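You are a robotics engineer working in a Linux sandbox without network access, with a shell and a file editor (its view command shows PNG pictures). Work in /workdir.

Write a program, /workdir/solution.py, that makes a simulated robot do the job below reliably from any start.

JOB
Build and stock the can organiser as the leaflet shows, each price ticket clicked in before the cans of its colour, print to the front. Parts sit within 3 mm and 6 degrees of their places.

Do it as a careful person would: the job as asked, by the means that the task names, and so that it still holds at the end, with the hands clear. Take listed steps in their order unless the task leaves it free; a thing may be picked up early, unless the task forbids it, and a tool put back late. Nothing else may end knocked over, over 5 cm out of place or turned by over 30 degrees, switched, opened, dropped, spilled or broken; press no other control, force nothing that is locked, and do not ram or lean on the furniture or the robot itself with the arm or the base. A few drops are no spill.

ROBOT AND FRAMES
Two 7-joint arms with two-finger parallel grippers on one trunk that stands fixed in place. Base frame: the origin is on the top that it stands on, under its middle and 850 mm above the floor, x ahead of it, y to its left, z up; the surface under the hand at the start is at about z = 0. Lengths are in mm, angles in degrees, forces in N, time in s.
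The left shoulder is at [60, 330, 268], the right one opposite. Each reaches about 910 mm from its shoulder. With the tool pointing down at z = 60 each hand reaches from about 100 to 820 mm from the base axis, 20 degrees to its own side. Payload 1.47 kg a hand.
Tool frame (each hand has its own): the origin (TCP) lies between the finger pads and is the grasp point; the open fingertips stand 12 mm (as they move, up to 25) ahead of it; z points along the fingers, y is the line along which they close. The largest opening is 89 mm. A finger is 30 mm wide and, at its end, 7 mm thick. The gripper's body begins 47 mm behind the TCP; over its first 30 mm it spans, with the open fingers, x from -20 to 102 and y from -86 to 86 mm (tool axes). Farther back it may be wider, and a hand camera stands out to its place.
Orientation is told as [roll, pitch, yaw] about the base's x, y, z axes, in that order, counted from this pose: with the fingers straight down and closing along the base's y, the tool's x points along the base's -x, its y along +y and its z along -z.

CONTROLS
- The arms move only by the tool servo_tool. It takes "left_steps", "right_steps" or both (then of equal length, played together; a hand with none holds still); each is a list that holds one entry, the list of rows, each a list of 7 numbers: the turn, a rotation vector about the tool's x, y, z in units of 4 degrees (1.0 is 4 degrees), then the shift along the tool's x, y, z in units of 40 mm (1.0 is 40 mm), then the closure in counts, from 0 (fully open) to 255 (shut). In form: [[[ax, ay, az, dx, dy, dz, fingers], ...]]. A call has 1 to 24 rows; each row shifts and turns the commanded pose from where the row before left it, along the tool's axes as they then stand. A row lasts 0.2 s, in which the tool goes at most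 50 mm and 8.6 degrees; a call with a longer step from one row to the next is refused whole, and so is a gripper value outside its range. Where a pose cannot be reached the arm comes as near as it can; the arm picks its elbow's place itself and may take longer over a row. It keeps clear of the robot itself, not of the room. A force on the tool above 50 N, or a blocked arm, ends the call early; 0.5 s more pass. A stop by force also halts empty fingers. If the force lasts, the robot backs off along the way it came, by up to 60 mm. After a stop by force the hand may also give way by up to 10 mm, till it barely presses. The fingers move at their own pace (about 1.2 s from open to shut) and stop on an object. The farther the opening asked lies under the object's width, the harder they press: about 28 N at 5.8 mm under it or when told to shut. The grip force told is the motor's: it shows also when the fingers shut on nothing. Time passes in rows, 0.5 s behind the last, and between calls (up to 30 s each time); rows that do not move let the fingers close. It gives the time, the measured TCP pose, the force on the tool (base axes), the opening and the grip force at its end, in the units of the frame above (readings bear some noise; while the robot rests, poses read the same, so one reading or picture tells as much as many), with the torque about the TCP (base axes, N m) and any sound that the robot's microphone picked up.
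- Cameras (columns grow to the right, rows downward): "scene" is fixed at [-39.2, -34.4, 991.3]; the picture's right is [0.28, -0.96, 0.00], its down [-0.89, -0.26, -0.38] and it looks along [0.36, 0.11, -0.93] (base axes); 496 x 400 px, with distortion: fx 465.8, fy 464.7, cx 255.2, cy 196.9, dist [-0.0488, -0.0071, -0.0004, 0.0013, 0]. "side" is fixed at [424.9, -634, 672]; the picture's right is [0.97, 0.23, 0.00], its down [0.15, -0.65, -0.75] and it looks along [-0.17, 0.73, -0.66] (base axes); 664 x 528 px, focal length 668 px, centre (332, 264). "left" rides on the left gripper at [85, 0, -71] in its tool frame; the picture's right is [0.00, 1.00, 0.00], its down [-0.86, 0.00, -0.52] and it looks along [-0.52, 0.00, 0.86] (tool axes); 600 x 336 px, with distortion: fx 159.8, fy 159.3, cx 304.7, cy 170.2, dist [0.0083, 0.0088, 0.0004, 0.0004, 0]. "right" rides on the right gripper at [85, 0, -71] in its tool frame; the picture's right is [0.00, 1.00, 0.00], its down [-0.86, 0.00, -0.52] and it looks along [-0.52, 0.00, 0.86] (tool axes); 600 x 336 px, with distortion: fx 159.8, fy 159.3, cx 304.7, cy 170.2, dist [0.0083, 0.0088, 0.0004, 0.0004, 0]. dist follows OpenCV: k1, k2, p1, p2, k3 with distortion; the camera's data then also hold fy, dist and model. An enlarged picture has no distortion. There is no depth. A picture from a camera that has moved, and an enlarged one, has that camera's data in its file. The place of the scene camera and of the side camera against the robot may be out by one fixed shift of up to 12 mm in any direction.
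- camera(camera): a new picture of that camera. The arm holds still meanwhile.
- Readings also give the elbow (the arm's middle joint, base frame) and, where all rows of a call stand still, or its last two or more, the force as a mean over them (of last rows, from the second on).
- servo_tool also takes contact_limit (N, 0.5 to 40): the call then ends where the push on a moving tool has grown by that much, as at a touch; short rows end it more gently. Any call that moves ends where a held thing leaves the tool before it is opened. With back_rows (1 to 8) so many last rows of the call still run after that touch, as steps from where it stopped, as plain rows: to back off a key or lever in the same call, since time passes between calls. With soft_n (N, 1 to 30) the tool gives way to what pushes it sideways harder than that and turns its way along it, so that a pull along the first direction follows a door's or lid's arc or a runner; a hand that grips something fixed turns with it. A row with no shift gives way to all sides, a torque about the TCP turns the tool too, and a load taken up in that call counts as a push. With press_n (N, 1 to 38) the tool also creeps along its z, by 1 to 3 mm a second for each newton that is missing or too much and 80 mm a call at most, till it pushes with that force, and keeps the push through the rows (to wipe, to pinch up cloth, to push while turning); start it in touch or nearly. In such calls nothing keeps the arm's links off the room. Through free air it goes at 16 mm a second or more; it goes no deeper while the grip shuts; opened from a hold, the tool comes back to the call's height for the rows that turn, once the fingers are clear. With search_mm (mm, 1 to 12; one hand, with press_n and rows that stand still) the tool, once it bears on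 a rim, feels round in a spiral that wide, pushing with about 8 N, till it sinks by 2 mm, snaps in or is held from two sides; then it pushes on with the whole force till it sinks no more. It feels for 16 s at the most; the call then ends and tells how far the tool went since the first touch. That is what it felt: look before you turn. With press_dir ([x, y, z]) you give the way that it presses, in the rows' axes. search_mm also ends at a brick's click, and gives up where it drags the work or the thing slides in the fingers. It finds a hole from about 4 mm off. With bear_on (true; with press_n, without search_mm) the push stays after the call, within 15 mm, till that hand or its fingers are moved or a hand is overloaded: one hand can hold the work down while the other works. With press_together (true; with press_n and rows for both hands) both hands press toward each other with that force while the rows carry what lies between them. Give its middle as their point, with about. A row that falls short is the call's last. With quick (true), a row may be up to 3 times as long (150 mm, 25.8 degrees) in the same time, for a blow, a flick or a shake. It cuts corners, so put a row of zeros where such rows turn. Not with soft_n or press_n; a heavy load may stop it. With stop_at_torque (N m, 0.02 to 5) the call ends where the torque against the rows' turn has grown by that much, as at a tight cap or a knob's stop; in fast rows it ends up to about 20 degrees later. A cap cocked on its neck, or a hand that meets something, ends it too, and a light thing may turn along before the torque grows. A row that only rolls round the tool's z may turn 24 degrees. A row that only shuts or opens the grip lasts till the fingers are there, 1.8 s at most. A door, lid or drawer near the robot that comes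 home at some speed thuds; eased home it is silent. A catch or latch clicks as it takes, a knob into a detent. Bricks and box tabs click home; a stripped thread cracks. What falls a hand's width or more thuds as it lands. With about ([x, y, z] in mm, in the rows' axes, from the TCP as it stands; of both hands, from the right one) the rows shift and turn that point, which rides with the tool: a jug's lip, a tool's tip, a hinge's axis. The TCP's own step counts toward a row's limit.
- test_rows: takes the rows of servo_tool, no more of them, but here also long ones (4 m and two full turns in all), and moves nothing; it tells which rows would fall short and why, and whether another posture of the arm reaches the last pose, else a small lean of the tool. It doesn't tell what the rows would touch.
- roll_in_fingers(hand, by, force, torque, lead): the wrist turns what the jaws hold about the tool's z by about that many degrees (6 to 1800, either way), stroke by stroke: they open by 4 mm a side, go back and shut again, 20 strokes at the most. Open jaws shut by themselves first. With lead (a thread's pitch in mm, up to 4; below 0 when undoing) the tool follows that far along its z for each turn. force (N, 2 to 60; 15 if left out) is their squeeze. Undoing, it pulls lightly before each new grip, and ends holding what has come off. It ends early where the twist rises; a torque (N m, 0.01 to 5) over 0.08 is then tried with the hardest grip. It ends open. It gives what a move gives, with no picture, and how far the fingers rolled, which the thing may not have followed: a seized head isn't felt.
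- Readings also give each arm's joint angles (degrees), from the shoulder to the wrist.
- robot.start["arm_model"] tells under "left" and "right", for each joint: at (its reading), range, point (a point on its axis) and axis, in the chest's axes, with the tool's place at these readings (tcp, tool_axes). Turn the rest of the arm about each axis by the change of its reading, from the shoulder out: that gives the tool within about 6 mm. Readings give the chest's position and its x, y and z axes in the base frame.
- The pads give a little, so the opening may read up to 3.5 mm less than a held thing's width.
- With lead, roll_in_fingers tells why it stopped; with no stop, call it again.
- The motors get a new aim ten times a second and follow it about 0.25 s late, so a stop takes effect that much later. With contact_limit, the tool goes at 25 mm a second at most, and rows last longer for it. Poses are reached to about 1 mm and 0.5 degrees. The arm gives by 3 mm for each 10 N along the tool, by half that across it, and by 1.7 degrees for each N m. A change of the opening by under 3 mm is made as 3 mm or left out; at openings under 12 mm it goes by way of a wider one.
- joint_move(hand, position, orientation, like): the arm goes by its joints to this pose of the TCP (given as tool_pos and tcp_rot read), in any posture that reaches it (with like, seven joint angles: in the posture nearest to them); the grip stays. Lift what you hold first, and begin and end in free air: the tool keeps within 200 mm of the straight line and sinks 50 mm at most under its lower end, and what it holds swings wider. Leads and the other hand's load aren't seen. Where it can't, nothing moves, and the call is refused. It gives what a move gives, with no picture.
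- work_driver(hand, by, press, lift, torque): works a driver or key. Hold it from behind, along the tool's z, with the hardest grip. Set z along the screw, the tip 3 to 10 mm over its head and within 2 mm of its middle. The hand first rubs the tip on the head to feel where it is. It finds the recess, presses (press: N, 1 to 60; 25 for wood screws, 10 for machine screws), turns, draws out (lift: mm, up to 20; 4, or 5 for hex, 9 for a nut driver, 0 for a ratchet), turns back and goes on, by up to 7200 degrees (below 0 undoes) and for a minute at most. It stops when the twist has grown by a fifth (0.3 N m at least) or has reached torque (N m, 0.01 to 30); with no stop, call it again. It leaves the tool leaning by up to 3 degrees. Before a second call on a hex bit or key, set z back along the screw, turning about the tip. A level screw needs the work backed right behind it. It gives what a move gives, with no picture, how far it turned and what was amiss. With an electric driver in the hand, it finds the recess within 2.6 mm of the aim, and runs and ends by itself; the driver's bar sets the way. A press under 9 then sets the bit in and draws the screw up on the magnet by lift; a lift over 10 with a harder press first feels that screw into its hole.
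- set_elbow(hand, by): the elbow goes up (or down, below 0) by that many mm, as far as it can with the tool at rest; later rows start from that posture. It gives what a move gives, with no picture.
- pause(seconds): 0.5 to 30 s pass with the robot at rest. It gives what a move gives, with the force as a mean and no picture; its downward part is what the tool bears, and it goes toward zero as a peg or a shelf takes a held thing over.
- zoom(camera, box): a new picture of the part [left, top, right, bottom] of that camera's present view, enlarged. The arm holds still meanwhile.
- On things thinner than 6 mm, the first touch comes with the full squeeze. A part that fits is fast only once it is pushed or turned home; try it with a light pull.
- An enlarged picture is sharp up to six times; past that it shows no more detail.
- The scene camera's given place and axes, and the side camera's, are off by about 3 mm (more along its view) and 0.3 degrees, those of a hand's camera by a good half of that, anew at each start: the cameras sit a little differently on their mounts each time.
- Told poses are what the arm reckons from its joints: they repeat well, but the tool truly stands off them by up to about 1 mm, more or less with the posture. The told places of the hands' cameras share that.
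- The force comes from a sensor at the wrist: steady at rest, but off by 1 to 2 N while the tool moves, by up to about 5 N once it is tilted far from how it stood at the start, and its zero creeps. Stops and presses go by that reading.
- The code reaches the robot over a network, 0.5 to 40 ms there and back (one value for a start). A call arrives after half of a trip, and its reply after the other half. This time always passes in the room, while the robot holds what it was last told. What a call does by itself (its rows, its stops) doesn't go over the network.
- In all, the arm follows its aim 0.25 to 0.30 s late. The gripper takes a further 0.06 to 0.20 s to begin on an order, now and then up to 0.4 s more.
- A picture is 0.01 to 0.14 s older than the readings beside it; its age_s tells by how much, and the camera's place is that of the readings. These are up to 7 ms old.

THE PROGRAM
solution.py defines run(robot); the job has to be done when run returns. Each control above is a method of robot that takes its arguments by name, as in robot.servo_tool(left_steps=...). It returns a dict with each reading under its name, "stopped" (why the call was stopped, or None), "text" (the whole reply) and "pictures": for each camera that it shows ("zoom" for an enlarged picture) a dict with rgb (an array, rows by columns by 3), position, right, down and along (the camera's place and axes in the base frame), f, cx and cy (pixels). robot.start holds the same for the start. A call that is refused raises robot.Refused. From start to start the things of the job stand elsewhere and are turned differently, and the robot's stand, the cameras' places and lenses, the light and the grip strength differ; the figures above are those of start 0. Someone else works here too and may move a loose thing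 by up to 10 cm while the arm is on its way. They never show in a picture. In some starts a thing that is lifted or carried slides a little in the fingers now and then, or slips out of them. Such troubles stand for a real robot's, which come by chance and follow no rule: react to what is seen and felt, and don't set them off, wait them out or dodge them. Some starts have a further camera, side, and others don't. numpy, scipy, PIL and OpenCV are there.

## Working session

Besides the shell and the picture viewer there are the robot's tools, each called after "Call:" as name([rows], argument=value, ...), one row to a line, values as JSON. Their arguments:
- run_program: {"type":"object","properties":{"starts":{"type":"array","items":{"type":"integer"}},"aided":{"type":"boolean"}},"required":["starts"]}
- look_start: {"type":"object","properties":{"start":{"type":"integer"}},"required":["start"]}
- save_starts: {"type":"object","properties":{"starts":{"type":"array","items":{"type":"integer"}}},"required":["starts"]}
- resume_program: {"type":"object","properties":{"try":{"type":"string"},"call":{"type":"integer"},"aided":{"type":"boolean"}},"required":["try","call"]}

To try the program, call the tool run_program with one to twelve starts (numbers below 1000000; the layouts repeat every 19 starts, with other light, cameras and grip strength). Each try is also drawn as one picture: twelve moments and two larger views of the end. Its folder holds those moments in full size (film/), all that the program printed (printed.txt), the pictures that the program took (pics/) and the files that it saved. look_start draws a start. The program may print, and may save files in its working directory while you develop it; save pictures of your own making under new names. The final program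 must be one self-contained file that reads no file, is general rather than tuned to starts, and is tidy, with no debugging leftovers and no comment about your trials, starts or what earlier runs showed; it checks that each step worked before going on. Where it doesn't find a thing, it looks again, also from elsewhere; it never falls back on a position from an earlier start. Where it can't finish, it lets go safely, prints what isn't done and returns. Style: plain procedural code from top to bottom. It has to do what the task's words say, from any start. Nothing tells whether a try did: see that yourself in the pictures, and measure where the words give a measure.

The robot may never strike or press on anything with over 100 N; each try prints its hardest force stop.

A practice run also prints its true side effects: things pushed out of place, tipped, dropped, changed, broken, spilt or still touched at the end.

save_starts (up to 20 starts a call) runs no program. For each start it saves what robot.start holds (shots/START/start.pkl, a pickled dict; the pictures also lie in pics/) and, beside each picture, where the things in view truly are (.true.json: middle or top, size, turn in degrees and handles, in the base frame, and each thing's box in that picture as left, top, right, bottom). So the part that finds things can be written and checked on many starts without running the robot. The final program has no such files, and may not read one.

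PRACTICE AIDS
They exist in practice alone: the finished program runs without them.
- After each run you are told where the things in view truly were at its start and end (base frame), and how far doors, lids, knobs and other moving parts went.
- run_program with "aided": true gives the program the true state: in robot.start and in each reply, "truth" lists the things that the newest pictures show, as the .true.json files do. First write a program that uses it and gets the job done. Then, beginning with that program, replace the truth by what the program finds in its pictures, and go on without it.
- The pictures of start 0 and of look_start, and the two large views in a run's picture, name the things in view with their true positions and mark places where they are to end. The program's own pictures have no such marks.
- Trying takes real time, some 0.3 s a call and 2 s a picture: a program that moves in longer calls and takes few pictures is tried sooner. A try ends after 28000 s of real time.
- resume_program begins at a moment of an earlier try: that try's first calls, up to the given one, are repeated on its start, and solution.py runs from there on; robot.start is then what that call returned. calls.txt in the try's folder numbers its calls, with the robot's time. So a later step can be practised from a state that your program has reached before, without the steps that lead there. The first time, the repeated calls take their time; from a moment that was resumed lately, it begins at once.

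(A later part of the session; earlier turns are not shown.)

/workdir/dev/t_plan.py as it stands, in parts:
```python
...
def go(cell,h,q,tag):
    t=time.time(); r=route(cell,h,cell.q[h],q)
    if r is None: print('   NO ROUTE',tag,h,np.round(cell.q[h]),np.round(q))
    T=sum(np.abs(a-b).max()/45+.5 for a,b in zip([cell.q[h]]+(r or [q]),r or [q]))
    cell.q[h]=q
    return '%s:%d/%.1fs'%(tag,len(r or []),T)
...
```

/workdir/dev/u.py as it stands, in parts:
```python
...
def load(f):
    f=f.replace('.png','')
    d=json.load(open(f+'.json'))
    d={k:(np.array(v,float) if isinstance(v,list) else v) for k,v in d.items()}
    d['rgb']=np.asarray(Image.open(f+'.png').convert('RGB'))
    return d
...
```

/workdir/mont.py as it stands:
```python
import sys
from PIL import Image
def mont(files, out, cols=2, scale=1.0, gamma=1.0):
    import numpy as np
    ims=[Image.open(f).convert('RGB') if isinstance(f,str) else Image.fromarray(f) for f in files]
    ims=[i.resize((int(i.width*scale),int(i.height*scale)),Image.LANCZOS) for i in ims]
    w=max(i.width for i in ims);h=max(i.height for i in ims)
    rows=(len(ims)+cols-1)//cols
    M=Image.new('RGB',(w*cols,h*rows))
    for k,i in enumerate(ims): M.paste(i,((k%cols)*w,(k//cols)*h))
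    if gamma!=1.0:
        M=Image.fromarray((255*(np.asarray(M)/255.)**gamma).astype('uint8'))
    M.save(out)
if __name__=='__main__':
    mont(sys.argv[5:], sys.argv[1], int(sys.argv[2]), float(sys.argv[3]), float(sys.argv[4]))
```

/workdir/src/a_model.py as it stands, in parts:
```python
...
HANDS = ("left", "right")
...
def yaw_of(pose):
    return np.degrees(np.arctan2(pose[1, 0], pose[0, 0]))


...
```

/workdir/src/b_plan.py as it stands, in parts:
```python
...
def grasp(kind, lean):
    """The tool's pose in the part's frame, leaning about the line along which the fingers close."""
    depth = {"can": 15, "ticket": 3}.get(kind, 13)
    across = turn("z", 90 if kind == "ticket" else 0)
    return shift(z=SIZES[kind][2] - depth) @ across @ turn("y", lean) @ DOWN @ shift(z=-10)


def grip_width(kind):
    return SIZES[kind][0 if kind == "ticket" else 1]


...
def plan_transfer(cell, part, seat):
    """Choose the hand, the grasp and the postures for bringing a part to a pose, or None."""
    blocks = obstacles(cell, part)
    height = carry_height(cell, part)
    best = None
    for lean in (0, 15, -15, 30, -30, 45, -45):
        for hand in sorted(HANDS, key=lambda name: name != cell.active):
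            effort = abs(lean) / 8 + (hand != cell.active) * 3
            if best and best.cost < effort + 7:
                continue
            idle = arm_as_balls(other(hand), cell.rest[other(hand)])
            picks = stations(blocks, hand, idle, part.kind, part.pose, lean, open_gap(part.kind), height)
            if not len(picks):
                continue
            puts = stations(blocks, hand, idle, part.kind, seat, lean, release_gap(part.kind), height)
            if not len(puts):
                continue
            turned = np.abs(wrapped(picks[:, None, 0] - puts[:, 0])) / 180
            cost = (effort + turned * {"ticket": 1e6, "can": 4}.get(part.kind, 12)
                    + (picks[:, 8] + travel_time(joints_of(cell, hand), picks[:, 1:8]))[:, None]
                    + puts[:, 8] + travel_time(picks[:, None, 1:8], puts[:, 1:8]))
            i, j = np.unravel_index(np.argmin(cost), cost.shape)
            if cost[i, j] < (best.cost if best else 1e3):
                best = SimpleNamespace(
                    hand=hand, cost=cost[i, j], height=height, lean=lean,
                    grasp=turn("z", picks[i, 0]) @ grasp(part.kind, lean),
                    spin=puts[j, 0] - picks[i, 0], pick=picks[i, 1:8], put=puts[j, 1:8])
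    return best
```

```bash
cd /workdir && cat src/d_see.py && cat dev/x1.py && cat dev/t_plan.py && cat dev/vz.py
```

```text
# ---------------------------------------------------------------------------------------------
# Seeing

def camera_pose(picture):
    pose = shift(*picture["position"])
    pose[:3, :3] = np.transpose([picture["right"], picture["down"], picture["along"]])
    return pose


def as_view(picture, correction):
    """A picture with its colour cast and exposure evened out, and the camera that took it."""
    image = picture["rgb"].astype(np.float32)
    pixels = image.reshape(-1, 3)[::7] + 1
    cast = np.median(pixels / pixels.mean(1, keepdims=True), 0)
    image = image / cast
    return SimpleNamespace(image=(image / np.median(pixels.mean(1))).astype(np.float32),
                           pose=camera_pose(picture) @ correction, f=picture["f"],
                           centre=np.array([picture["cx"], picture["cy"]]), covers=[])


def project(view, points):
    seen = transform(inverse(view.pose), points)
    return seen[..., :2] / np.maximum(seen[..., 2:], 1e-3) * view.f + view.centre


def sample(image, pixels):
    """The image's values at these places (rows by columns by 2), NaN outside of it."""
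    pixels = np.clip(pixels, -99, 9999).astype(np.float32)
    return cv2.remap(image, pixels[..., 0], pixels[..., 1], cv2.INTER_LINEAR,
                     borderMode=cv2.BORDER_CONSTANT, borderValue=(np.nan,) * 3)


def hidden(view, points):
    """Which points have something known between them and the camera."""
    covered = np.zeros(len(points), bool)
    for item in view.covers:
        size = item.half + (item.radius, item.radius, 0)
        start = transform(item.inward, points)
        way = transform(item.inward, [view.pose[:3, 3]]) - start + 1e-9
        a, b = (-size - start) / way, (size - start) / way
        enter, leave = np.minimum(a, b).max(1), np.maximum(a, b).min(1)
        covered |= (np.maximum(enter, 0.01) < leave) & (enter < 1)
    return covered


def edge_points(corners, colour, spacing):
    """Points along a closed outline: each row holds the place, the direction, and the colour inside."""
    rows = []
    for a, b in zip(corners, np.roll(corners, -1, 0)):
        length = np.linalg.norm(b - a)
        count = int(max(length / spacing, 3))
        for share in (np.arange(count) + 1) / (count + 1):
            rows.append([*(a + share * (b - a)), *((b - a) / length), *TINTS[colour]])
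    return np.array(rows)


def silhouette(view, pose, corners, colour, spacing):
    """Edge points round a convex body as this view shows it, in the body's frame."""
    pixels = project(view, transform(pose, corners)).astype(np.float32)
    hull = cv2.convexHull(pixels, clockwise=False, returnPoints=False)[:, 0]
    return edge_points(corners[hull], colour, spacing)


def rectangle(width, depth, z=0.0):
    """Corners in the order that the edge points of an outline seen from above need."""
    return np.array([(-1, -1, 0), (-1, 1, 0), (1, 1, 0), (1, -1, 0)]) * (width / 2, depth / 2, 0) + (0, 0, z)


def part_edges(view, pose, kind, colour):
    width, thickness, height = SIZES[kind]
    if kind == "can":
        angles = -np.radians(np.arange(0, 360, 7.5))
        across, along = np.c_[np.cos(angles), np.sin(angles)], np.c_[np.sin(angles), -np.cos(angles)]
        return np.c_[across * RIM_RADIUS, np.full(48, height), along, np.zeros(48),
                     np.tile(TINTS["white"], (48, 1))]
    cut = CORNER_CUTS[kind]
    corners = np.r_[rectangle(width, thickness), rectangle(width, thickness, height - cut),
                    rectangle(width - 2 * cut, thickness, height)]
    return silhouette(view, pose, corners, colour, 4)


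def base_edges(view, pose, slots):
    body = np.r_[rectangle(*BASE_SIZE[:2]), rectangle(*BASE_SIZE[:2], -BASE_SIZE[2])]
    rows = [edge_points(transform(slot, rectangle(*SLOT_SIZE)), "black", 5) for slot in slots]
    return np.concatenate([silhouette(view, pose, body, "black", 10)] + rows)


def measure_edges(view, pose, edges, reach):
    """Find each edge point in the picture, up to so many mm from where the pose puts it.

    Returns the points that are in view, their normals in the picture, where they were found
    along these normals, and how distinct they are.
    """
    points = transform(pose, edges[:, :3])
    pixels = project(view, points)
    along = project(view, transform(pose, edges[:, :3] + edges[:, 3:6])) - pixels
    along /= np.linalg.norm(along, axis=1, keepdims=True) + 1e-9
    normals = along[:, ::-1] * (1, -1)
    scale = view.f / np.linalg.norm(points - view.pose[:3, 3], axis=1).mean()
    span = max(reach * scale, 2.0)
    offsets = np.arange(-np.ceil(span) - 2, np.ceil(span) + 2.1, 0.5)
    lines = pixels[:, None] + offsets[:, None] * normals[:, None]
    colours = sum(sample(view.image, lines + side * along[:, None]) for side in (-1, 0, 1)) / 3
    profile = (colours * edges[:, None, 6:]).sum(2)
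    usable = np.isfinite(profile).all(1) & ~hidden(view, points)
    if not usable.any():
        return edges[:0, :3], normals[:0], offsets[:0], offsets[:0]
    profile, brightness = profile[usable], colours[usable].mean(2)
    fall = cv2.GaussianBlur(profile[:, :-4] - profile[:, 4:], (5, 1), 1)
    offsets, rows = offsets[2:-2], np.arange(len(fall))
    best = np.argmax((fall * (1 - 0.5 * (offsets / offsets[-1]) ** 2))[:, 1:-1], 1) + 1
    before, peak, after = fall[rows, best - 1], fall[rows, best], fall[rows, best + 1]
    fine = np.clip(0.5 * (before - after) / np.minimum(before - 2 * peak + after, -1e-6), -1, 1)
    found = (pixels * normals).sum(1)[usable] + offsets[best] + 0.5 * fine
    contrast = peak / (brightness[rows, best + 2] + 0.15)
    return edges[usable, :3], normals[usable], found, np.clip((contrast - 0.04) / 0.12, 0, 1)


def edge_errors(view, pose, measured):
    points, normals, found, _ = measured
    return (project(view, transform(pose, points)) * normals).sum(1) - found


def fit_pose(view, pose, edges_of, free=(0, 1, 5), reaches=(5, 2.5, 1.2)):
    """Shift and turn a pose until the edges lie on those in the picture.

    Returns the pose and the share of the edge points in view that agree with it.
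    """
    axes = np.eye(6)[list(free)]
    for reach in reaches:
        measured = measure_edges(view, pose, edges_of(pose), reach)
        if measured[3].sum() < 8:
            return pose, 0.0
        scale = view.f / np.linalg.norm(pose[:3, 3] - view.pose[:3, 3])

        def residuals(values):
            errors = edge_errors(view, pose @ nudge(values @ axes), measured) / scale
            return np.r_[errors * measured[3], 0.03 * values]

        values = least_squares(residuals, np.zeros(len(axes)), loss="cauchy", f_scale=reach / 5).x
        pose = pose @ nudge(values @ axes)
    close = np.abs(edge_errors(view, pose, measured)) < max(0.7 * scale, 0.8)
    return pose, np.mean(close & (measured[3] > 0.2))


def camera_correction(views, base, slots):
    """How a camera sits on its mount, from views of the base between which the hand has turned."""
    values = np.zeros(12)
    told = [view.pose for view in views]
    for reach in (6, 3, 1.2):
        pose = base @ nudge(values[6:])
        measured = [measure_edges(view, pose, base_edges(view, pose, slots), reach) for view in views]

        def residuals(trial):
            errors = [trial * (0.3, 0.3, 0.3, 3, 3, 3, 0, 0, 3, 3, 3, 0)]
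            for view, start, some in zip(views, told, measured):
                view.pose = start @ nudge(trial[:6])
                errors.append(edge_errors(view, base @ nudge(trial[6:]), some) * some[3])
            return np.concatenate(errors)

        values = least_squares(residuals, values, loss="soft_l1", f_scale=reach / 4).x
    return nudge(values[:6])


def carried(pose, edges):
    return np.c_[transform(pose, edges[:, :3]), edges[:, 3:6] @ pose[:3, :3].T, edges[:, 6:]]


def top_edges(kind, colour):
    """Edge points round the top face of a part."""
    width, thickness, height = SIZES[kind]
    if kind == "can":
        return part_edges(None, None, kind, colour)
    return edge_points(rectangle(width - 2 * CORNER_CUTS[kind], thickness, height), colour, 3)


def search(view, edges, middle, radius, yaws, count):
    """The upright poses round a middle at which these level edges match the picture best."""
    grain = 2.0
    extent = int(np.linalg.norm(edges[:, :2], axis=1).max() / grain) + 2
    span = int(radius / grain)
    grid = np.arange(-span - extent, span + extent + 1) * grain
    plane = np.dstack([*np.meshgrid(grid, grid), np.zeros((len(grid),) * 2)]) + middle
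    smooth = cv2.GaussianBlur(view.image, (0, 0), 0.6 * view.f / np.linalg.norm(view.pose[:3, 3] - middle))
    layers = []
    for level in np.unique(edges[:, [2, 6, 7, 8]], axis=0):
        colours = sample(smooth, project(view, plane + (0, 0, level[0])))
        tint = (colours @ level[1:]).astype(np.float32)
        slope = np.dstack([cv2.Sobel(tint, -1, 1, 0), cv2.Sobel(tint, -1, 0, 1)]) / 4
        slope /= np.linalg.norm(slope, axis=2, keepdims=True) + 0.04 + 0.1 * colours.mean(2, keepdims=True)
        layers.append((np.nan_to_num(slope), edges[(edges[:, [2, 6, 7, 8]] == level).all(1)]))
    scores = np.zeros((len(yaws), 2 * span + 1, 2 * span + 1), np.float32)
    for score, yaw in zip(scores, yaws):
        for slope, some in layers:
            some = carried(turn("z", yaw), some)
            columns, rows = np.round(some[:, :2].T / grain).astype(int) + extent
            stencil = np.zeros((2 * extent + 1, 2 * extent + 1, 2), np.float32)
            np.add.at(stencil, (rows, columns), some[:, [4, 3]] * (1, -1))
            score += cv2.matchTemplate(slope, stencil, cv2.TM_CCORR) / len(edges)
    best, found = scores.max(0), []
    for _ in range(count):
        row, column = np.unravel_index(np.argmax(best), best.shape)
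        place = middle + grain * np.array([column - span, row - span, 0])
        found.append((upright(*place, yaws[np.argmax(scores[:, row, column])]), best[row, column]))
        best[max(row - 12, 0):row + 13, max(column - 12, 0):column + 13] = -1
    return found


def can_colour(view, pose):
    """The colour of a can, from its shoulder and the side that faces the camera."""
    facing = yaw_of_point(transform(inverse(pose), [view.pose[:3, 3]])[0])
    points = np.array([(r * np.cos(a), r * np.sin(a), z)
                       for r, z in ((25, 104), (26, 100), (26.5, 90), (26.5, 75), (26.5, 60))
                       for a in np.radians(facing + np.arange(-60, 61, 6))])
    colours = sample(view.image, project(view, transform(pose, points))[None])[0]
    colours = colours[np.isfinite(colours).all(1)]
    warmth = (colours[:, 0] - colours[:, 2]) / (colours.sum(1) + 0.6)
    return warmth


def yaw_of_point(point):
    return np.degrees(np.arctan2(point[1], point[0]))

KIND={'lane divider':('divider','white'),'low stop':('low stop','green'),'tall stop':('tall stop','red'),'stout can':('can','black'),'pale ale can':('can','orange'),'pilsner can':('can','blue')}
import time, pickle
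def zoom_at(cell,cam,P=None,half=300):
    st=cell.robot.start['pictures'][cam]; H,W=st['rgb'].shape[:2]
    C=np.eye(4); C[:3,:3]=np.c_[st['right'],st['down'],st['along']]; C[:3,3]=st['position']
    if cam in HANDS: C=tool_pose(cell,cam)@inverse(cell.first[cam])@C
    u,v=W/2,H/2
    if P is not None:
        p=transform(inverse(C),[P])[0]; u,v=p[0]/p[2]*st['f']+st['cx'],p[1]/p[2]*st['f']+st['cy']
    hw=min(half,W/2); hh=hw*H/W
    u=np.clip(u,hw,W-hw); v=np.clip(v,hh,H-hh)
    r=call(cell,'zoom',camera=cam,box=[int(u-hw),int(v-hh),int(u+hw),int(v+hh)])
    return r
def run(robot):
    cell=SimpleNamespace(robot=robot,readings=dict(robot.start),held={h:None for h in HANDS},parts=[],active='left',counts={h:0 for h in HANDS},base=None,furniture=[])
    cell.aim={h:tool_pose(cell,h) for h in HANDS}; cell.first=dict(cell.aim)
    T=robot.start['truth']; T=T['things'] if isinstance(T,dict) else T
    for t in T:
        if t['name']=='organiser base': cell.base=upright(*t['centre'][:2],18,t['yaw']+90)
        elif t['name'] in KIND:
            k,c=KIND[t['name']]; cell.parts.append(SimpleNamespace(kind=k,colour=c,pose=upright(*t['centre'][:2],16,t['yaw'] if k!='can' else 0),done=False))
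    dv=[p for p in cell.parts if p.kind=='divider']
    cell.rack=upright(*np.mean([p.pose[:2,3] for p in dv],0),16,yaw_of(dv[0].pose))@shift(-47)
    o=np.array([*cell.rack[:2,3],0]); m=KEEP_OUT_MARGIN
    cell.furniture=[box(o+a-(m,m,0),o+b+m) for a,b in KEEP_OUT]
    def log(tag,h): print(tag,cell.readings['t'],np.round(tool_pose(cell,h)[:3,3],1),np.round(cell.aim[h][:3,3],1),joints_of(cell,h))
    p=cell.aim['right'].copy(); p[2,3]=370; p[0,3]=380
    servo(cell,'right',(p,45)); log('up','right')
    zoom_at(cell,'right'); zoom_at(cell,'left'); zoom_at(cell,'scene',(300,400,50),130)
    cell.rest={h:rest_posture(cell,h) for h in HANDS}; print(cell.rest)
    print(travel(cell,'left',cell.rest['left'])); log('rest','left')
    zoom_at(cell,'left',cell.rack[:3,3],130)
    for h in ('right','left'):
        b=cell.base[:3,3]
        for yaw in ((0,-90,180) if h=='right' else (-45,-135,135)):
            print(hover(cell,h,[upright(b[0]+20,b[1],190,yaw)@DOWN])); log('cal',h)
            zoom_at(cell,h,b,170)
        if h=='right':
            c=cell.rack[:3,3]+(0,-510,0)
            print(hover(cell,h,[upright(c[0]+70,c[1],340,0)@DOWN])); log('cans',h)
            zoom_at(cell,h,c+(0,0,70),150)
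            for yaw,dx,z in ((0,-70,150),(180,-100,190)):
                print(hover(cell,h,[upright(c[0]+dx,c[1],z+30,yaw)@DOWN])); log('tickets',h)
                zoom_at(cell,h,c+(-103,0,10),110); zoom_at(cell,h,c+(-103,0,10),50)
import sys,pickle,json,glob,time
import numpy as np
exec(open('/workdir/src/a_model.py').read()+open('/workdir/src/b_plan.py').read())
sys.path.insert(0,'/workdir')
from dev.u import SH
def joints_of(cell,h): return cell.q[h]
def reading(cell,h,k): return cell.gap[h]
def truth(s):
    T={}
    for f in sorted(glob.glob(f'/workdir/shots/{s}/pics/*true.json')):
        for t in json.load(open(f))['things']: T[(t['name'],tuple(t['centre']))]=t
    return list(T.values())
KIND={'lane divider':('divider','white'),'low stop':('low stop','green'),'tall stop':('tall stop','red'),'stout can':('can','black'),'pale ale can':('can','orange'),'pilsner can':('can','blue')}
def make(s):
    d=pickle.load(open(f'/workdir/shots/{s}/start.pkl','rb'))
    cell=SimpleNamespace(q={h:np.array(d[h+'_joint angles']) for h in HANDS},gap={h:88.7 for h in HANDS},held={h:None for h in HANDS},parts=[],active='left')
    for t in truth(s):
        if t['name']=='organiser base': cell.base=upright(*t['centre'][:2],18,t['yaw']+90)
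        else:
            k,c=KIND[t['name']]; cell.parts.append(SimpleNamespace(kind=k,colour=c,pose=upright(*t['centre'][:2],16,t['yaw'] if k!='can' else 0),done=False))
    dx,dy=SH[s]
    if sum(p.kind=='can' for p in cell.parts)<6: cell.parts.append(SimpleNamespace(kind='can',colour='blue',pose=upright(380+dx,-279+dy,16),done=False))
    for c,y in (('blue',-135),('black',-207),('orange',-279)): cell.parts.append(SimpleNamespace(kind='ticket',colour=c,pose=upright(200+dx,y+dy,16,-90),done=False))
    dv=[p for p in cell.parts if p.kind=='divider']
    cell.rack=upright(*np.mean([p.pose[:2,3] for p in dv],0),16,yaw_of(dv[0].pose))@shift(-47)
    o=np.array([*cell.rack[:2,3],0]); m=KEEP_OUT_MARGIN
    cell.furniture=[box(o+a-(m,m,0),o+b+m) for a,b in KEEP_OUT]
    return cell
def go(cell,h,q,tag):
    t=time.time(); r=route(cell,h,cell.q[h],q)
    if r is None: print('   NO ROUTE',tag,h,np.round(cell.q[h]),np.round(q))
    T=sum(np.abs(a-b).max()/45+.5 for a,b in zip([cell.q[h]]+(r or [q]),r or [q]))
    cell.q[h]=q
    return '%s:%d/%.1fs'%(tag,len(r or []),T)
if __name__=='__main__':
  for s in map(int,sys.argv[1:]):
    cell=make(s); t0=time.time()
    cell.rest={h:rest_posture(cell,h) for h in HANDS}
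    print('layout',s,'rack',np.round(cell.rack[:2,3]-SH[s]),round(yaw_of(cell.rack)),'rest',[np.round(cell.rest[h]) for h in HANDS])
    print(go(cell,'right',cell.rest['right'],'park'),go(cell,'left',cell.rest['left'],'park'))
    if abs(yaw_of(cell.base))<45 and cell.base[1,3]>190: cell.base[0,3]=max(cell.base[0,3],314)
    for kind,col,x,y,yaw in LEAFLET:
        seat=cell.base@upright(x,y,0,yaw); t=time.time()
        c=[p for p in cell.parts if (p.kind,p.colour)==(kind,col) and not p.done]
        part=min(c,key=lambda p:apart(p.pose,seat)[0])
        pl=plan_transfer(cell,part,seat)
        if pl is None: print('  FAIL',kind,col,np.round(part.pose[:2,3]),np.round(seat[:2,3])); part.pose=seat; part.done=True; continue
        t=time.time()-t; h=pl.hand; txt=''
        if h!=cell.active: txt+=go(cell,cell.active,cell.rest[cell.active],'park'); cell.active=h
        cell.gap[h]=open_gap(kind)
        txt+=' '+go(cell,h,pl.pick,'pick')
        cell.held[h]=SimpleNamespace(part=part,in_hand=inverse(pl.grasp)); cell.gap[h]=grip_width(kind)
        txt+=' '+go(cell,h,pl.put,'put')
        if pl.cost>16 or pl.lean or ':2' in txt or ':3' in txt: print('  %-9s %-6s %-5s lean %3d spin %4d cost %.1f'%(kind,col,h,pl.lean,pl.spin,pl.cost),np.round(pl.pick).astype(int),np.round(pl.put).astype(int),txt,'%.1f'%t)
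        cell.held[h]=None; part.pose=seat; part.done=True
    print('real',time.time()-t0)
import sys,json,glob,pickle,time
import numpy as np
sys.path.insert(0,'/workdir')
exec(''.join(open(f'/workdir/src/{n}.py').read() for n in ('a_model','b_plan','c_move','d_see')))
from dev.u import load,SH
from mont import mont
np.set_printoptions(suppress=True,precision=2,linewidth=200)
def V(f,corr=np.eye(4)):
    p=load(f); v=as_view(p,corr); v.rgb=p['rgb']; return v
def draw(view,items,zoom=1,gamma=.7):
    im=cv2.resize((255*(view.rgb/255.)**gamma).astype('u1'),None,fx=zoom,fy=zoom,interpolation=cv2.INTER_CUBIC)
    for pts,col in items:
        for u,v in project(view,pts):
            if abs(u)<5000 and abs(v)<5000: cv2.circle(im,(int(((u+.5)*zoom-.5)*16),int(((v+.5)*zoom-.5)*16)),12,col,-1,cv2.LINE_AA,4)
    return im
SLOTS=[upright(x,y,0,yaw)@shift(t) for k,c,x,y,yaw in LEAFLET for t in TABS[k]]
def orth(view,pose,xr,yr,res):
    A,B=np.meshgrid(np.arange(*xr,res),np.arange(*yr,res)[::-1])
    uv=project(view,transform(pose,np.stack([A,B,0*A],-1).reshape(-1,3))).reshape(*A.shape,2).astype('f4')
    return cv2.remap(view.rgb,uv[...,0],uv[...,1],cv2.INTER_CUBIC)
```

```bash
cd /workdir && ls runs && ls start0/pics && cat dev/u.py | head -40 && ls v | tail -30
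```

```text
002_start0
003_start0
004_start0
005_start0
006_start0
007_start0
008_start4
009_start0
009_start12
009_start18
009_start4
010_start12
010_start4
011_start12
011_start4
012_start4
013_start4
000_left.json
000_left.png
000_right.json
000_right.png
000_scene.json
000_scene.png
000_side.json
000_side.png
import numpy as np, json, cv2
from PIL import Image
def load(f):
    f=f.replace('.png','')
    d=json.load(open(f+'.json'))
    d={k:(np.array(v,float) if isinstance(v,list) else v) for k,v in d.items()}
    d['rgb']=np.asarray(Image.open(f+'.png').convert('RGB'))
    return d
def proj(pic,P):
    d=np.asarray(P,float)-pic['position']
    z=d@pic['along']; x=d@pic['right']/z; y=d@pic['down']/z
    if 'dist' in pic:
        k1,k2,p1,p2,k3=pic['dist']; r2=x*x+y*y; s=1+k1*r2+k2*r2*r2+k3*r2**3
        x,y=x*s+2*p1*x*y+p2*(r2+2*x*x), y*s+p1*(r2+2*y*y)+2*p2*x*y
    return np.stack([x*pic['f']+pic['cx'], y*pic.get('fy',pic['f'])+pic['cy']],-1)
def ortho(pic,o,a,b,ar,br,res):
    A,B=np.meshgrid(np.arange(ar[0],ar[1],res),np.arange(br[0],br[1],res))
    P=np.array(o,float)+A[...,None]*np.array(a,float)+B[...,None]*np.array(b,float)
    uv=proj(pic,P).astype('f4')
    return cv2.remap(pic['rgb'],uv[...,0],uv[...,1],cv2.INTER_LINEAR)
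def grid(im,ar,br,res,step=10,gamma=0.6):
    im=(255*(im/255.)**gamma).astype('u1').copy(); ov=im.copy()
    for v in range(int(np.ceil(ar[0]/step))*step,int(ar[1]),step):
        x=int(round((v-ar[0])/res)); cv2.line(ov,(x,0),(x,im.shape[0]),(255,255,0),1)
    for v in range(int(np.ceil(br[0]/step))*step,int(br[1]),step):
        y=int(round((v-br[0])/res)); cv2.line(ov,(0,y),(im.shape[1],y),(255,255,0),1)
    im=cv2.addWeighted(im,0.72,ov,0.28,0)
    for v in range(int(np.ceil(ar[0]/step))*step,int(ar[1]),step):
        if v%(2*step)==0: cv2.putText(im,str(v),(int((v-ar[0])/res)-8,12),0,0.38,(255,0,0),1)
    for v in range(int(np.ceil(br[0]/step))*step,int(br[1]),step):
        if v%(2*step)==0: cv2.putText(im,str(v),(0,int((v-br[0])/res)+4),0,0.38,(255,0,0),1)
    return im
def ray(pic,u,v):
    if 'dist' in pic:
        K=np.array([[pic['f'],0,pic['cx']],[0,pic.get('fy',pic['f']),pic['cy']],[0,0,1]])
        x,y=cv2.undistortPoints(np.array([[[u,v]]],float),K,np.array(pic['dist']))[0,0]
    else: x,y=(u-pic['cx'])/pic['f'],(v-pic['cy'])/pic['f']
    d=pic['right']*x+pic['down']*y+pic['along']
    return d/np.linalg.norm(d)
def onz(pic,u,v,z):
a.png
b.png
```

View /workdir/start0/pics/000_side.png

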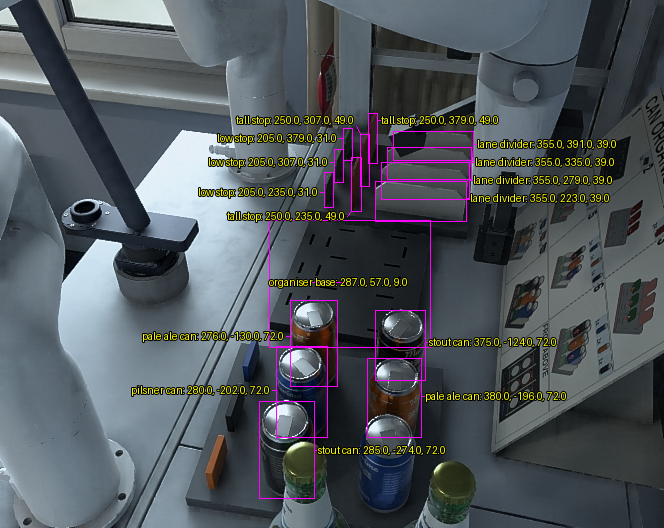

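View /workdir/start0/pics/000_scene.png

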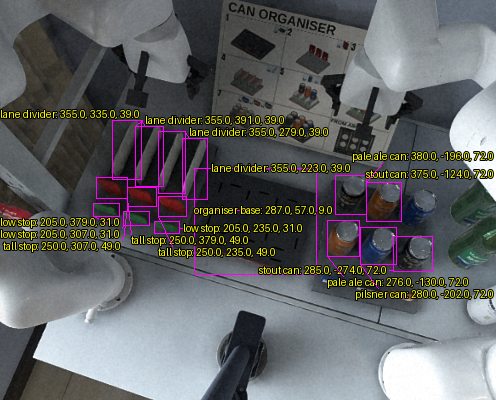

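```bash
cd /workdir && python3 - <<'E'
import json,glob
for s in (0,1,2,5,12):
    T={}
    for f in sorted(glob.glob(f'shots/{s}/pics/*true.json')):
        for t in json.load(open(f))['things']: T[(t['name'],tuple(t['centre']))]=t
    print(s,[(t['name'][:5],t.get('yaw')) for t in T.values() if 'can' in t['name']])
print([t for t in T.values() if 'can' in t['name']][0])
E
ls runs/005_start0/pics runs/007_start0/pics runs/002_start0/pics| grep png | tr '\n' ' '; cat runs/007_start0/calls.txt | cut -c1-120 | head -60
```

```text
0 [('stout', 4.0), ('stout', -21.0), ('pale ', 29.0), ('pale ', 4.0), ('pilsn', 54.0)]
1 [('stout', 0.0), ('stout', -96.0), ('pale ', 25.0), ('pale ', 0.0), ('pilsn', 50.0)]
2 [('stout', 0.0), ('stout', -25.0), ('pale ', 25.0), ('pale ', 0.0), ('pilsn', 50.0)]
5 [('stout', 0.0), ('stout', -25.0), ('pale ', 25.0), ('pale ', 0.0), ('pilsn', 50.0)]
12 [('stout', 0.0), ('stout', -72.0), ('pale ', 25.0), ('pale ', 0.0), ('pilsn', 50.0)]
{'name': 'stout can', 'centre': [280.0, -129.0, 72.0], 'size': [53.0, 53.0, 111.0], 'yaw': 0.0, 'tilt': 0, 'foot_top_z': [16.0, 127.0], 'box': [496, 350, 549, 423]}
000_left.png 000_right.png 000_scene.png 000_side.png 001_zoom.png 002_zoom.png 003_zoom.png 004_zoom.png 005_zoom.png 006_zoom.png 007_zoom.png 008_zoom.png 000_left.png 000_right.png 000_scene.png 000_side.png 002_right.png 003_zoom.png 004_zoom.png 005_zoom.png 006_zoom.png 010_left.png 020_left.png 021_zoom.png 022_side.png 023_zoom.png 025_right.png 026_zoom.png 000_left.png 000_right.png 000_scene.png 000_side.png 004_left.png 005_zoom.png 012_left.png 013_zoom.png 027_left.png 028_zoom.png 035_left.png 036_zoom.png 050_left.png 051_zoom.png 058_left.png 059_zoom.png 073_left.png 074_zoom.png 081_left.png 082_zoom.png 095_left.png 096_zoom.png 103_left.png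 104_zoom.png 117_left.png 118_zoom.png 125_left.png 126_zoom.png 136_side.png 137_zoom.png 1 1.0 s servo_tool
2 2.7 s servo_tool
3 3.6 s servo_tool
4 3.6 s camera
5 3.6 s zoom
6 4.4 s servo_tool
7 5.7 s servo_tool
8 6.9 s servo_tool
9 8.2 s servo_tool
10 9.4 s servo_tool
11 9.4 s camera
12 9.4 s zoom
13 27.4 s servo_tool
14 28.9 s servo_tool
15 30.5 s servo_tool
16 32.0 s servo_tool
17 33.5 s servo_tool
18 34.6 s pause
19 36.2 s servo_tool
20 37.5 s servo_tool
21 39.2 s servo_tool
22 40.1 s servo_tool
23 40.1 s camera
24 40.2 s zoom
25 40.9 s servo_tool
26 42.3 s servo_tool
27 43.4 s servo_tool
28 45.9 s servo_tool
29 47.8 s servo_tool
30 47.9 s camera
31 47.9 s zoom
32 53.7 s servo_tool
33 55.2 s servo_tool
34 56.7 s servo_tool
35 58.3 s servo_tool
36 59.8 s servo_tool
37 60.8 s pause
38 62.9 s servo_tool
39 64.0 s servo_tool
40 66.1 s servo_tool
41 67.0 s servo_tool
42 67.1 s camera
43 67.1 s zoom
44 67.8 s servo_tool
45 69.2 s servo_tool
46 70.3 s servo_tool
47 72.6 s servo_tool
48 74.5 s servo_tool
49 74.6 s camera
50 74.6 s zoom
51 81.4 s servo_tool
52 82.9 s servo_tool
53 84.5 s servo_tool
54 86.0 s servo_tool
55 87.5 s servo_tool
56 88.5 s pause
57 90.2 s servo_tool
58 91.3 s servo_tool
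59 94.2 s servo_tool
60 95.2 s servo_tool
```

```bash
cd /workdir && python3 mont.py v/a.png 4 0.5 0.8 runs/002_start0/pics/00[1-8]_zoom.png && python3 -c "
from PIL import Image; print(Image.open('/workdir/v/a.png').size)"; ls runs/003_start0/pics runs/004_start0/pics runs/009_start0/pics | grep png | tr '\n' ' '
```

```text
(992, 394)
000_left.png 000_right.png 000_scene.png 000_side.png 003_right.png 004_zoom.png 005_zoom.png 006_zoom.png 007_zoom.png 008_zoom.png 012_right.png 013_zoom.png 016_left.png 017_zoom.png 018_side.png 019_zoom.png 020_zoom.png 021_scene.png 022_zoom.png 023_zoom.png 000_left.png 000_right.png 000_scene.png 000_side.png 006_left.png 007_zoom.png 008_zoom.png 012_left.png 013_zoom.png 014_zoom.png 017_left.png 018_zoom.png 019_zoom.png 022_left.png 023_zoom.png 024_zoom.png 028_left.png 029_zoom.png 030_zoom.png 000_left.png 000_right.png 000_scene.png 000_side.png 002_zoom.png 003_zoom.png 004_zoom.png 007_zoom.png 009_zoom.png 011_zoom.png 014_zoom.png 017_zoom.png 019_zoom.png 020_zoom.png 023_zoom.png 024_zoom.png 027_zoom.png 030_zoom.png 032_zoom.png 
```

View /workdir/v/a.png

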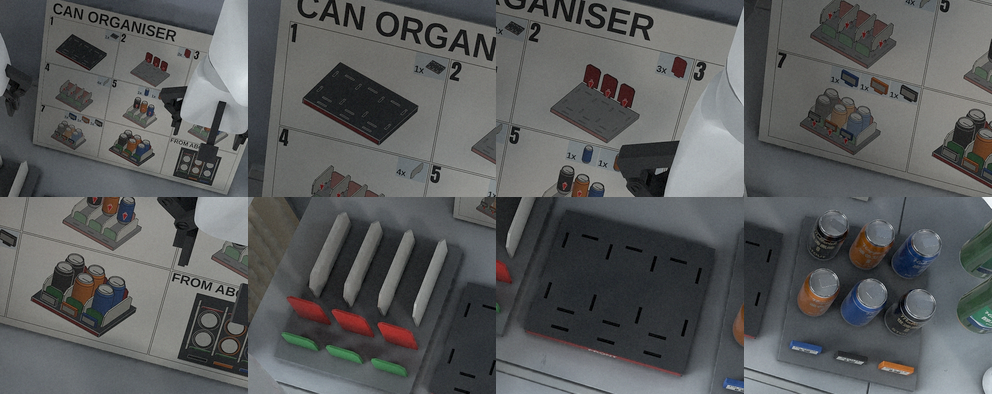

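```bash
cd /workdir && python3 mont.py v/a.png 2 1.0 0.7 runs/002_start0/pics/005_zoom.png runs/002_start0/pics/008_zoom.png runs/009_start0/pics/020_zoom.png runs/009_start0/pics/027_zoom.png
```

```text
(no output)
```

View /workdir/v/a.png

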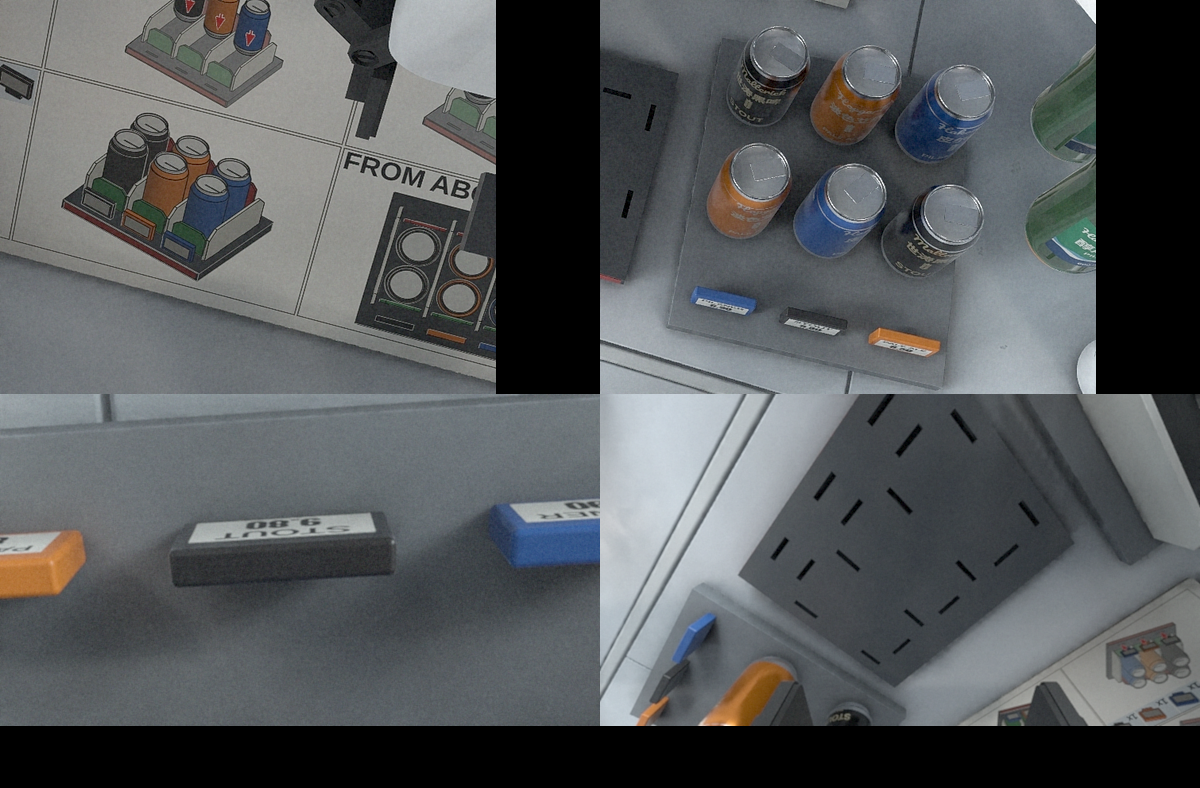

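```bash
cd /workdir && python3 - <<'E'
import re
p='src/b_plan.py'; s=open(p).read()
s=s.replace('depth = {"can": 15, "ticket": 3}.get(kind, 13)','depth = {"can": 15, "ticket": 0}.get(kind, 13)')
s=s.replace('''    for lean in (0, 15, -15, 30, -30, 45, -45):
''','''    for lean in leans(part.kind):
''')
s=s.replace('''def grip_width(kind):''','''def leans(kind):
    sizes = (7, 12, 20, 30) if kind == "ticket" else (15, 30, 45)
    return [0] + [side * size for size in sizes for side in (1, -1)]


def grip_width(kind):''')
open(p,'w').write(s)
p='dev/t_plan.py'; s=open(p).read()
s=s.replace("    if abs(yaw_of(cell.base))<45 and cell.base[1,3]>190: cell.base[0,3]=max(cell.base[0,3],314)\n","    cell.base[0,3]+=float(os.environ.get('DX',0))\n").replace("import sys,","import os,sys,")
s=s.replace("if pl.cost>16 or pl.lean or ':2' in txt or ':3' in txt:","if (pl.cost>22 or abs(pl.lean)>20 or kind=='ticket' and os.environ.get('T')):")
s=s.replace(",np.round(pl.pick).astype(int),np.round(pl.put).astype(int),txt,",",txt,")
s=s.replace(",'rest',[np.round(cell.rest[h]) for h in HANDS])",",'base',np.round(cell.base[:2,3]),round(yaw_of(cell.base)))")
s=s.replace("    print(go(cell,'right',cell.rest['right'],'park'),go(cell,'left',cell.rest['left'],'park'))","    go(cell,'right',cell.rest['right'],'park'),go(cell,'left',cell.rest['left'],'park')")
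s=s.replace("    print('real',time.time()-t0)\n","")
open(p,'w').write(s)
E
export OMP_NUM_THREADS=1 OPENBLAS_NUM_THREADS=1
(python3 dev/t_plan.py 0 1 2 3 4 5 6 7 8 9 > /tmp/p1.txt 2>&1 &) ; python3 dev/t_plan.py 10 11 12 13 14 15 16 17 18 > /tmp/p2.txt 2>&1; sleep 20; cat /tmp/p1.txt /tmp/p2.txt
```

```text
layout 0 rack [308. 307.] 0 base [287.  57.] 1
  FAIL ticket orange [ 200. -279.] [207.  56.]
  FAIL ticket black [ 200. -207.] [206. 122.]
layout 1 rack [296. 308.] -3 base [266.  48.] -4
  divider   white  right lean  30 spin    0 cost 9.0  pick:1/3.2s put:1/1.8s 0.7
  divider   white  right lean  30 spin    0 cost 9.1  pick:1/2.4s put:1/2.2s 0.5
  FAIL ticket orange [ 200. -279.] [186.  54.]
  FAIL ticket black [ 200. -207.] [191. 119.]
layout 2 rack [312. 308.] 3 base [252.  72.] -95
  FAIL ticket orange [ 200. -279.] [259. 152.]
  FAIL ticket black [ 200. -207.] [325. 146.]
layout 3 rack [294. 310.] 4 base [284. 253.] 2
  low stop  green  left  lean  15 spin -180 cost 23.6  pick:1/1.6s put:1/5.7s 0.6
  FAIL low stop green [187. 574.] [228. 317.]
  FAIL ticket orange [200. -79.] [204. 250.]
  FAIL ticket black [200.  -7.] [202. 316.]
layout 4 rack [308. 307.] 0 base [259. 265.] 2
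  low stop  green  left  lean -15 spin  180 cost 23.5  pick:1/4.1s put:1/2.4s 1.1
  low stop  green  left  lean -15 spin  180 cost 29.2  pick:1/2.3s put:1/2.6s 0.6
  FAIL low stop green [205. 579.] [203. 329.]
  FAIL ticket blue [200.  65.] [181. 196.]
  FAIL ticket orange [200. -79.] [179. 262.]
  FAIL ticket black [200.  -7.] [177. 328.]
layout 5 rack [308. 312.] -3 base [240.  96.] 6
  low stop  green  right lean  30 spin    0 cost 11.3  pick:1/2.3s put:2/2.7s 0.6
  can       blue   right lean   0 spin  -30 cost 26.0 park:1/2.1s pick:2/4.9s put:1/2.1s 1.6
layout 6 rack [315. 318.] -3 base [330. 260.] -4
  FAIL can blue [430. -79.] [302. 196.]
  ticket    black  right lean   0 spin    0 cost 28.3 park:1/6.2s pick:2/6.6s put:2/3.1s 1.3
layout 7 rack [314. 311.] 2 base [316. 103.] 3
  tall stop red    right lean  30 spin    0 cost 7.3  pick:1/1.9s put:1/1.6s 0.3
  low stop  green  right lean  30 spin    0 cost 10.7  pick:2/2.4s put:2/3.0s 0.3
  divider   white  right lean  30 spin    0 cost 8.4  pick:1/2.3s put:1/2.2s 0.5
  can       blue   right lean   0 spin  -30 cost 24.4 park:1/2.4s pick:2/4.9s put:1/1.9s 1.8
  FAIL ticket orange [ 200. -229.] [236.  99.]
layout 8 rack [308. 307.] 0 base [256. 259.] 3
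  low stop  green  left  lean -15 spin  180 cost 23.2  pick:1/4.1s put:1/2.4s 0.8
  low stop  green  left  lean -15 spin  180 cost 27.3  pick:1/2.3s put:1/2.7s 0.6
  FAIL low stop green [205. 579.] [199. 322.]
  divider   white  left  lean  30 spin -180 cost 26.3  pick:1/2.3s put:2/4.8s 0.6
  FAIL ticket blue [200.  65.] [180. 189.]
  FAIL ticket orange [200. -79.] [176. 255.]
  FAIL ticket black [200.  -7.] [173. 321.]
layout 9 rack [296. 307.] -5 base [266. 151.] -3
  low stop  green  right lean  45 spin    0 cost 18.5  pick:2/2.4s put:2/2.6s 0.6
  FAIL ticket orange [ 200. -179.] [186. 155.]
  FAIL ticket black [ 200. -107.] [190. 221.]
layout 10 rack [308. 307.] 0 base [292. 208.] -3
  low stop  green  right lean  30 spin    0 cost 16.8  pick:2/2.6s put:2/2.6s 0.8
  low stop  green  right lean  45 spin    0 cost 25.8  pick:1/2.5s put:2/2.9s 0.5
  FAIL ticket orange [ 200. -129.] [212. 212.]
  FAIL ticket black [200. -57.] [216. 278.]
layout 11 rack [291. 306.] -1 base [326. 107.] -3
  low stop  green  right lean  30 spin    0 cost 9.4  pick:1/1.9s put:1/2.0s 0.3
  divider   white  right lean -30 spin    0 cost 9.0  pick:1/2.3s put:1/2.2s 0.4
  can       blue   right lean   0 spin  -30 cost 22.2 park:1/2.6s pick:2/4.9s put:1/2.1s 1.8
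  ticket    orange left  lean   0 spin    0 cost 22.3 park:1/6.0s pick:1/5.9s put:1/1.9s 1.3
layout 12 rack [302. 314.] 0 base [322. 221.] 93
  low stop  green  left  lean  30 spin    0 cost 15.3  pick:1/1.4s put:1/4.8s 0.6
  FAIL divider white [349. 380.] [420. 234.]
  can       blue   left  lean   0 spin  -30 cost 23.0  pick:1/1.7s put:1/1.5s 1.5
  FAIL ticket blue [200.  15.] [392. 145.]
layout 13 rack [308. 307.] 0 base [254. 233.] 98
  tall stop red    left  lean  30 spin    0 cost 14.4  pick:1/2.4s put:1/5.8s 0.6
  divider   white  left  lean  30 spin    0 cost 11.4  pick:1/2.4s put:2/3.6s 0.7
layout 14 rack [308. 307.] 0 base [334. 101.] -1
  tall stop red    right lean  30 spin    0 cost 7.2  pick:1/1.8s put:1/1.6s 0.4
  low stop  green  right lean  30 spin    0 cost 10.0  pick:1/1.9s put:1/1.9s 0.4
  can       blue   right lean   0 spin  -30 cost 22.4 park:1/2.6s pick:2/4.9s put:1/2.0s 2.1
  FAIL ticket orange [ 200. -229.] [254. 102.]
layout 15 rack [301. 312.] 1 base [357. 263.] -1
layout 16 rack [308. 307.] 0 base [265. 246.] 88
  divider   white  left  lean  30 spin    0 cost 11.7  pick:1/2.3s put:2/3.7s 0.7
  can       black  left  lean   0 spin   -7 cost 25.3  pick:1/2.7s put:1/2.6s 3.4
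layout 17 rack [308. 307.] 0 base [286. 256.] 0
  low stop  green  left  lean  15 spin -180 cost 23.2  pick:1/1.7s put:1/5.8s 0.5
  FAIL low stop green [205. 579.] [232. 322.]
  ticket    blue   left  lean   0 spin    0 cost 23.1  pick:1/2.5s put:1/1.6s 1.8
  FAIL ticket orange [200. -79.] [206. 256.]
  FAIL ticket black [200.  -7.] [206. 322.]
layout 18 rack [309. 315.] -5 base [233.  45.] -103
  can       blue   right lean   0 spin   90 cost 26.7  pick:1/1.1s put:1/2.0s 1.5
  FAIL ticket orange [ 200. -279.] [251. 123.]
  FAIL ticket black [ 200. -207.] [315. 108.]
```

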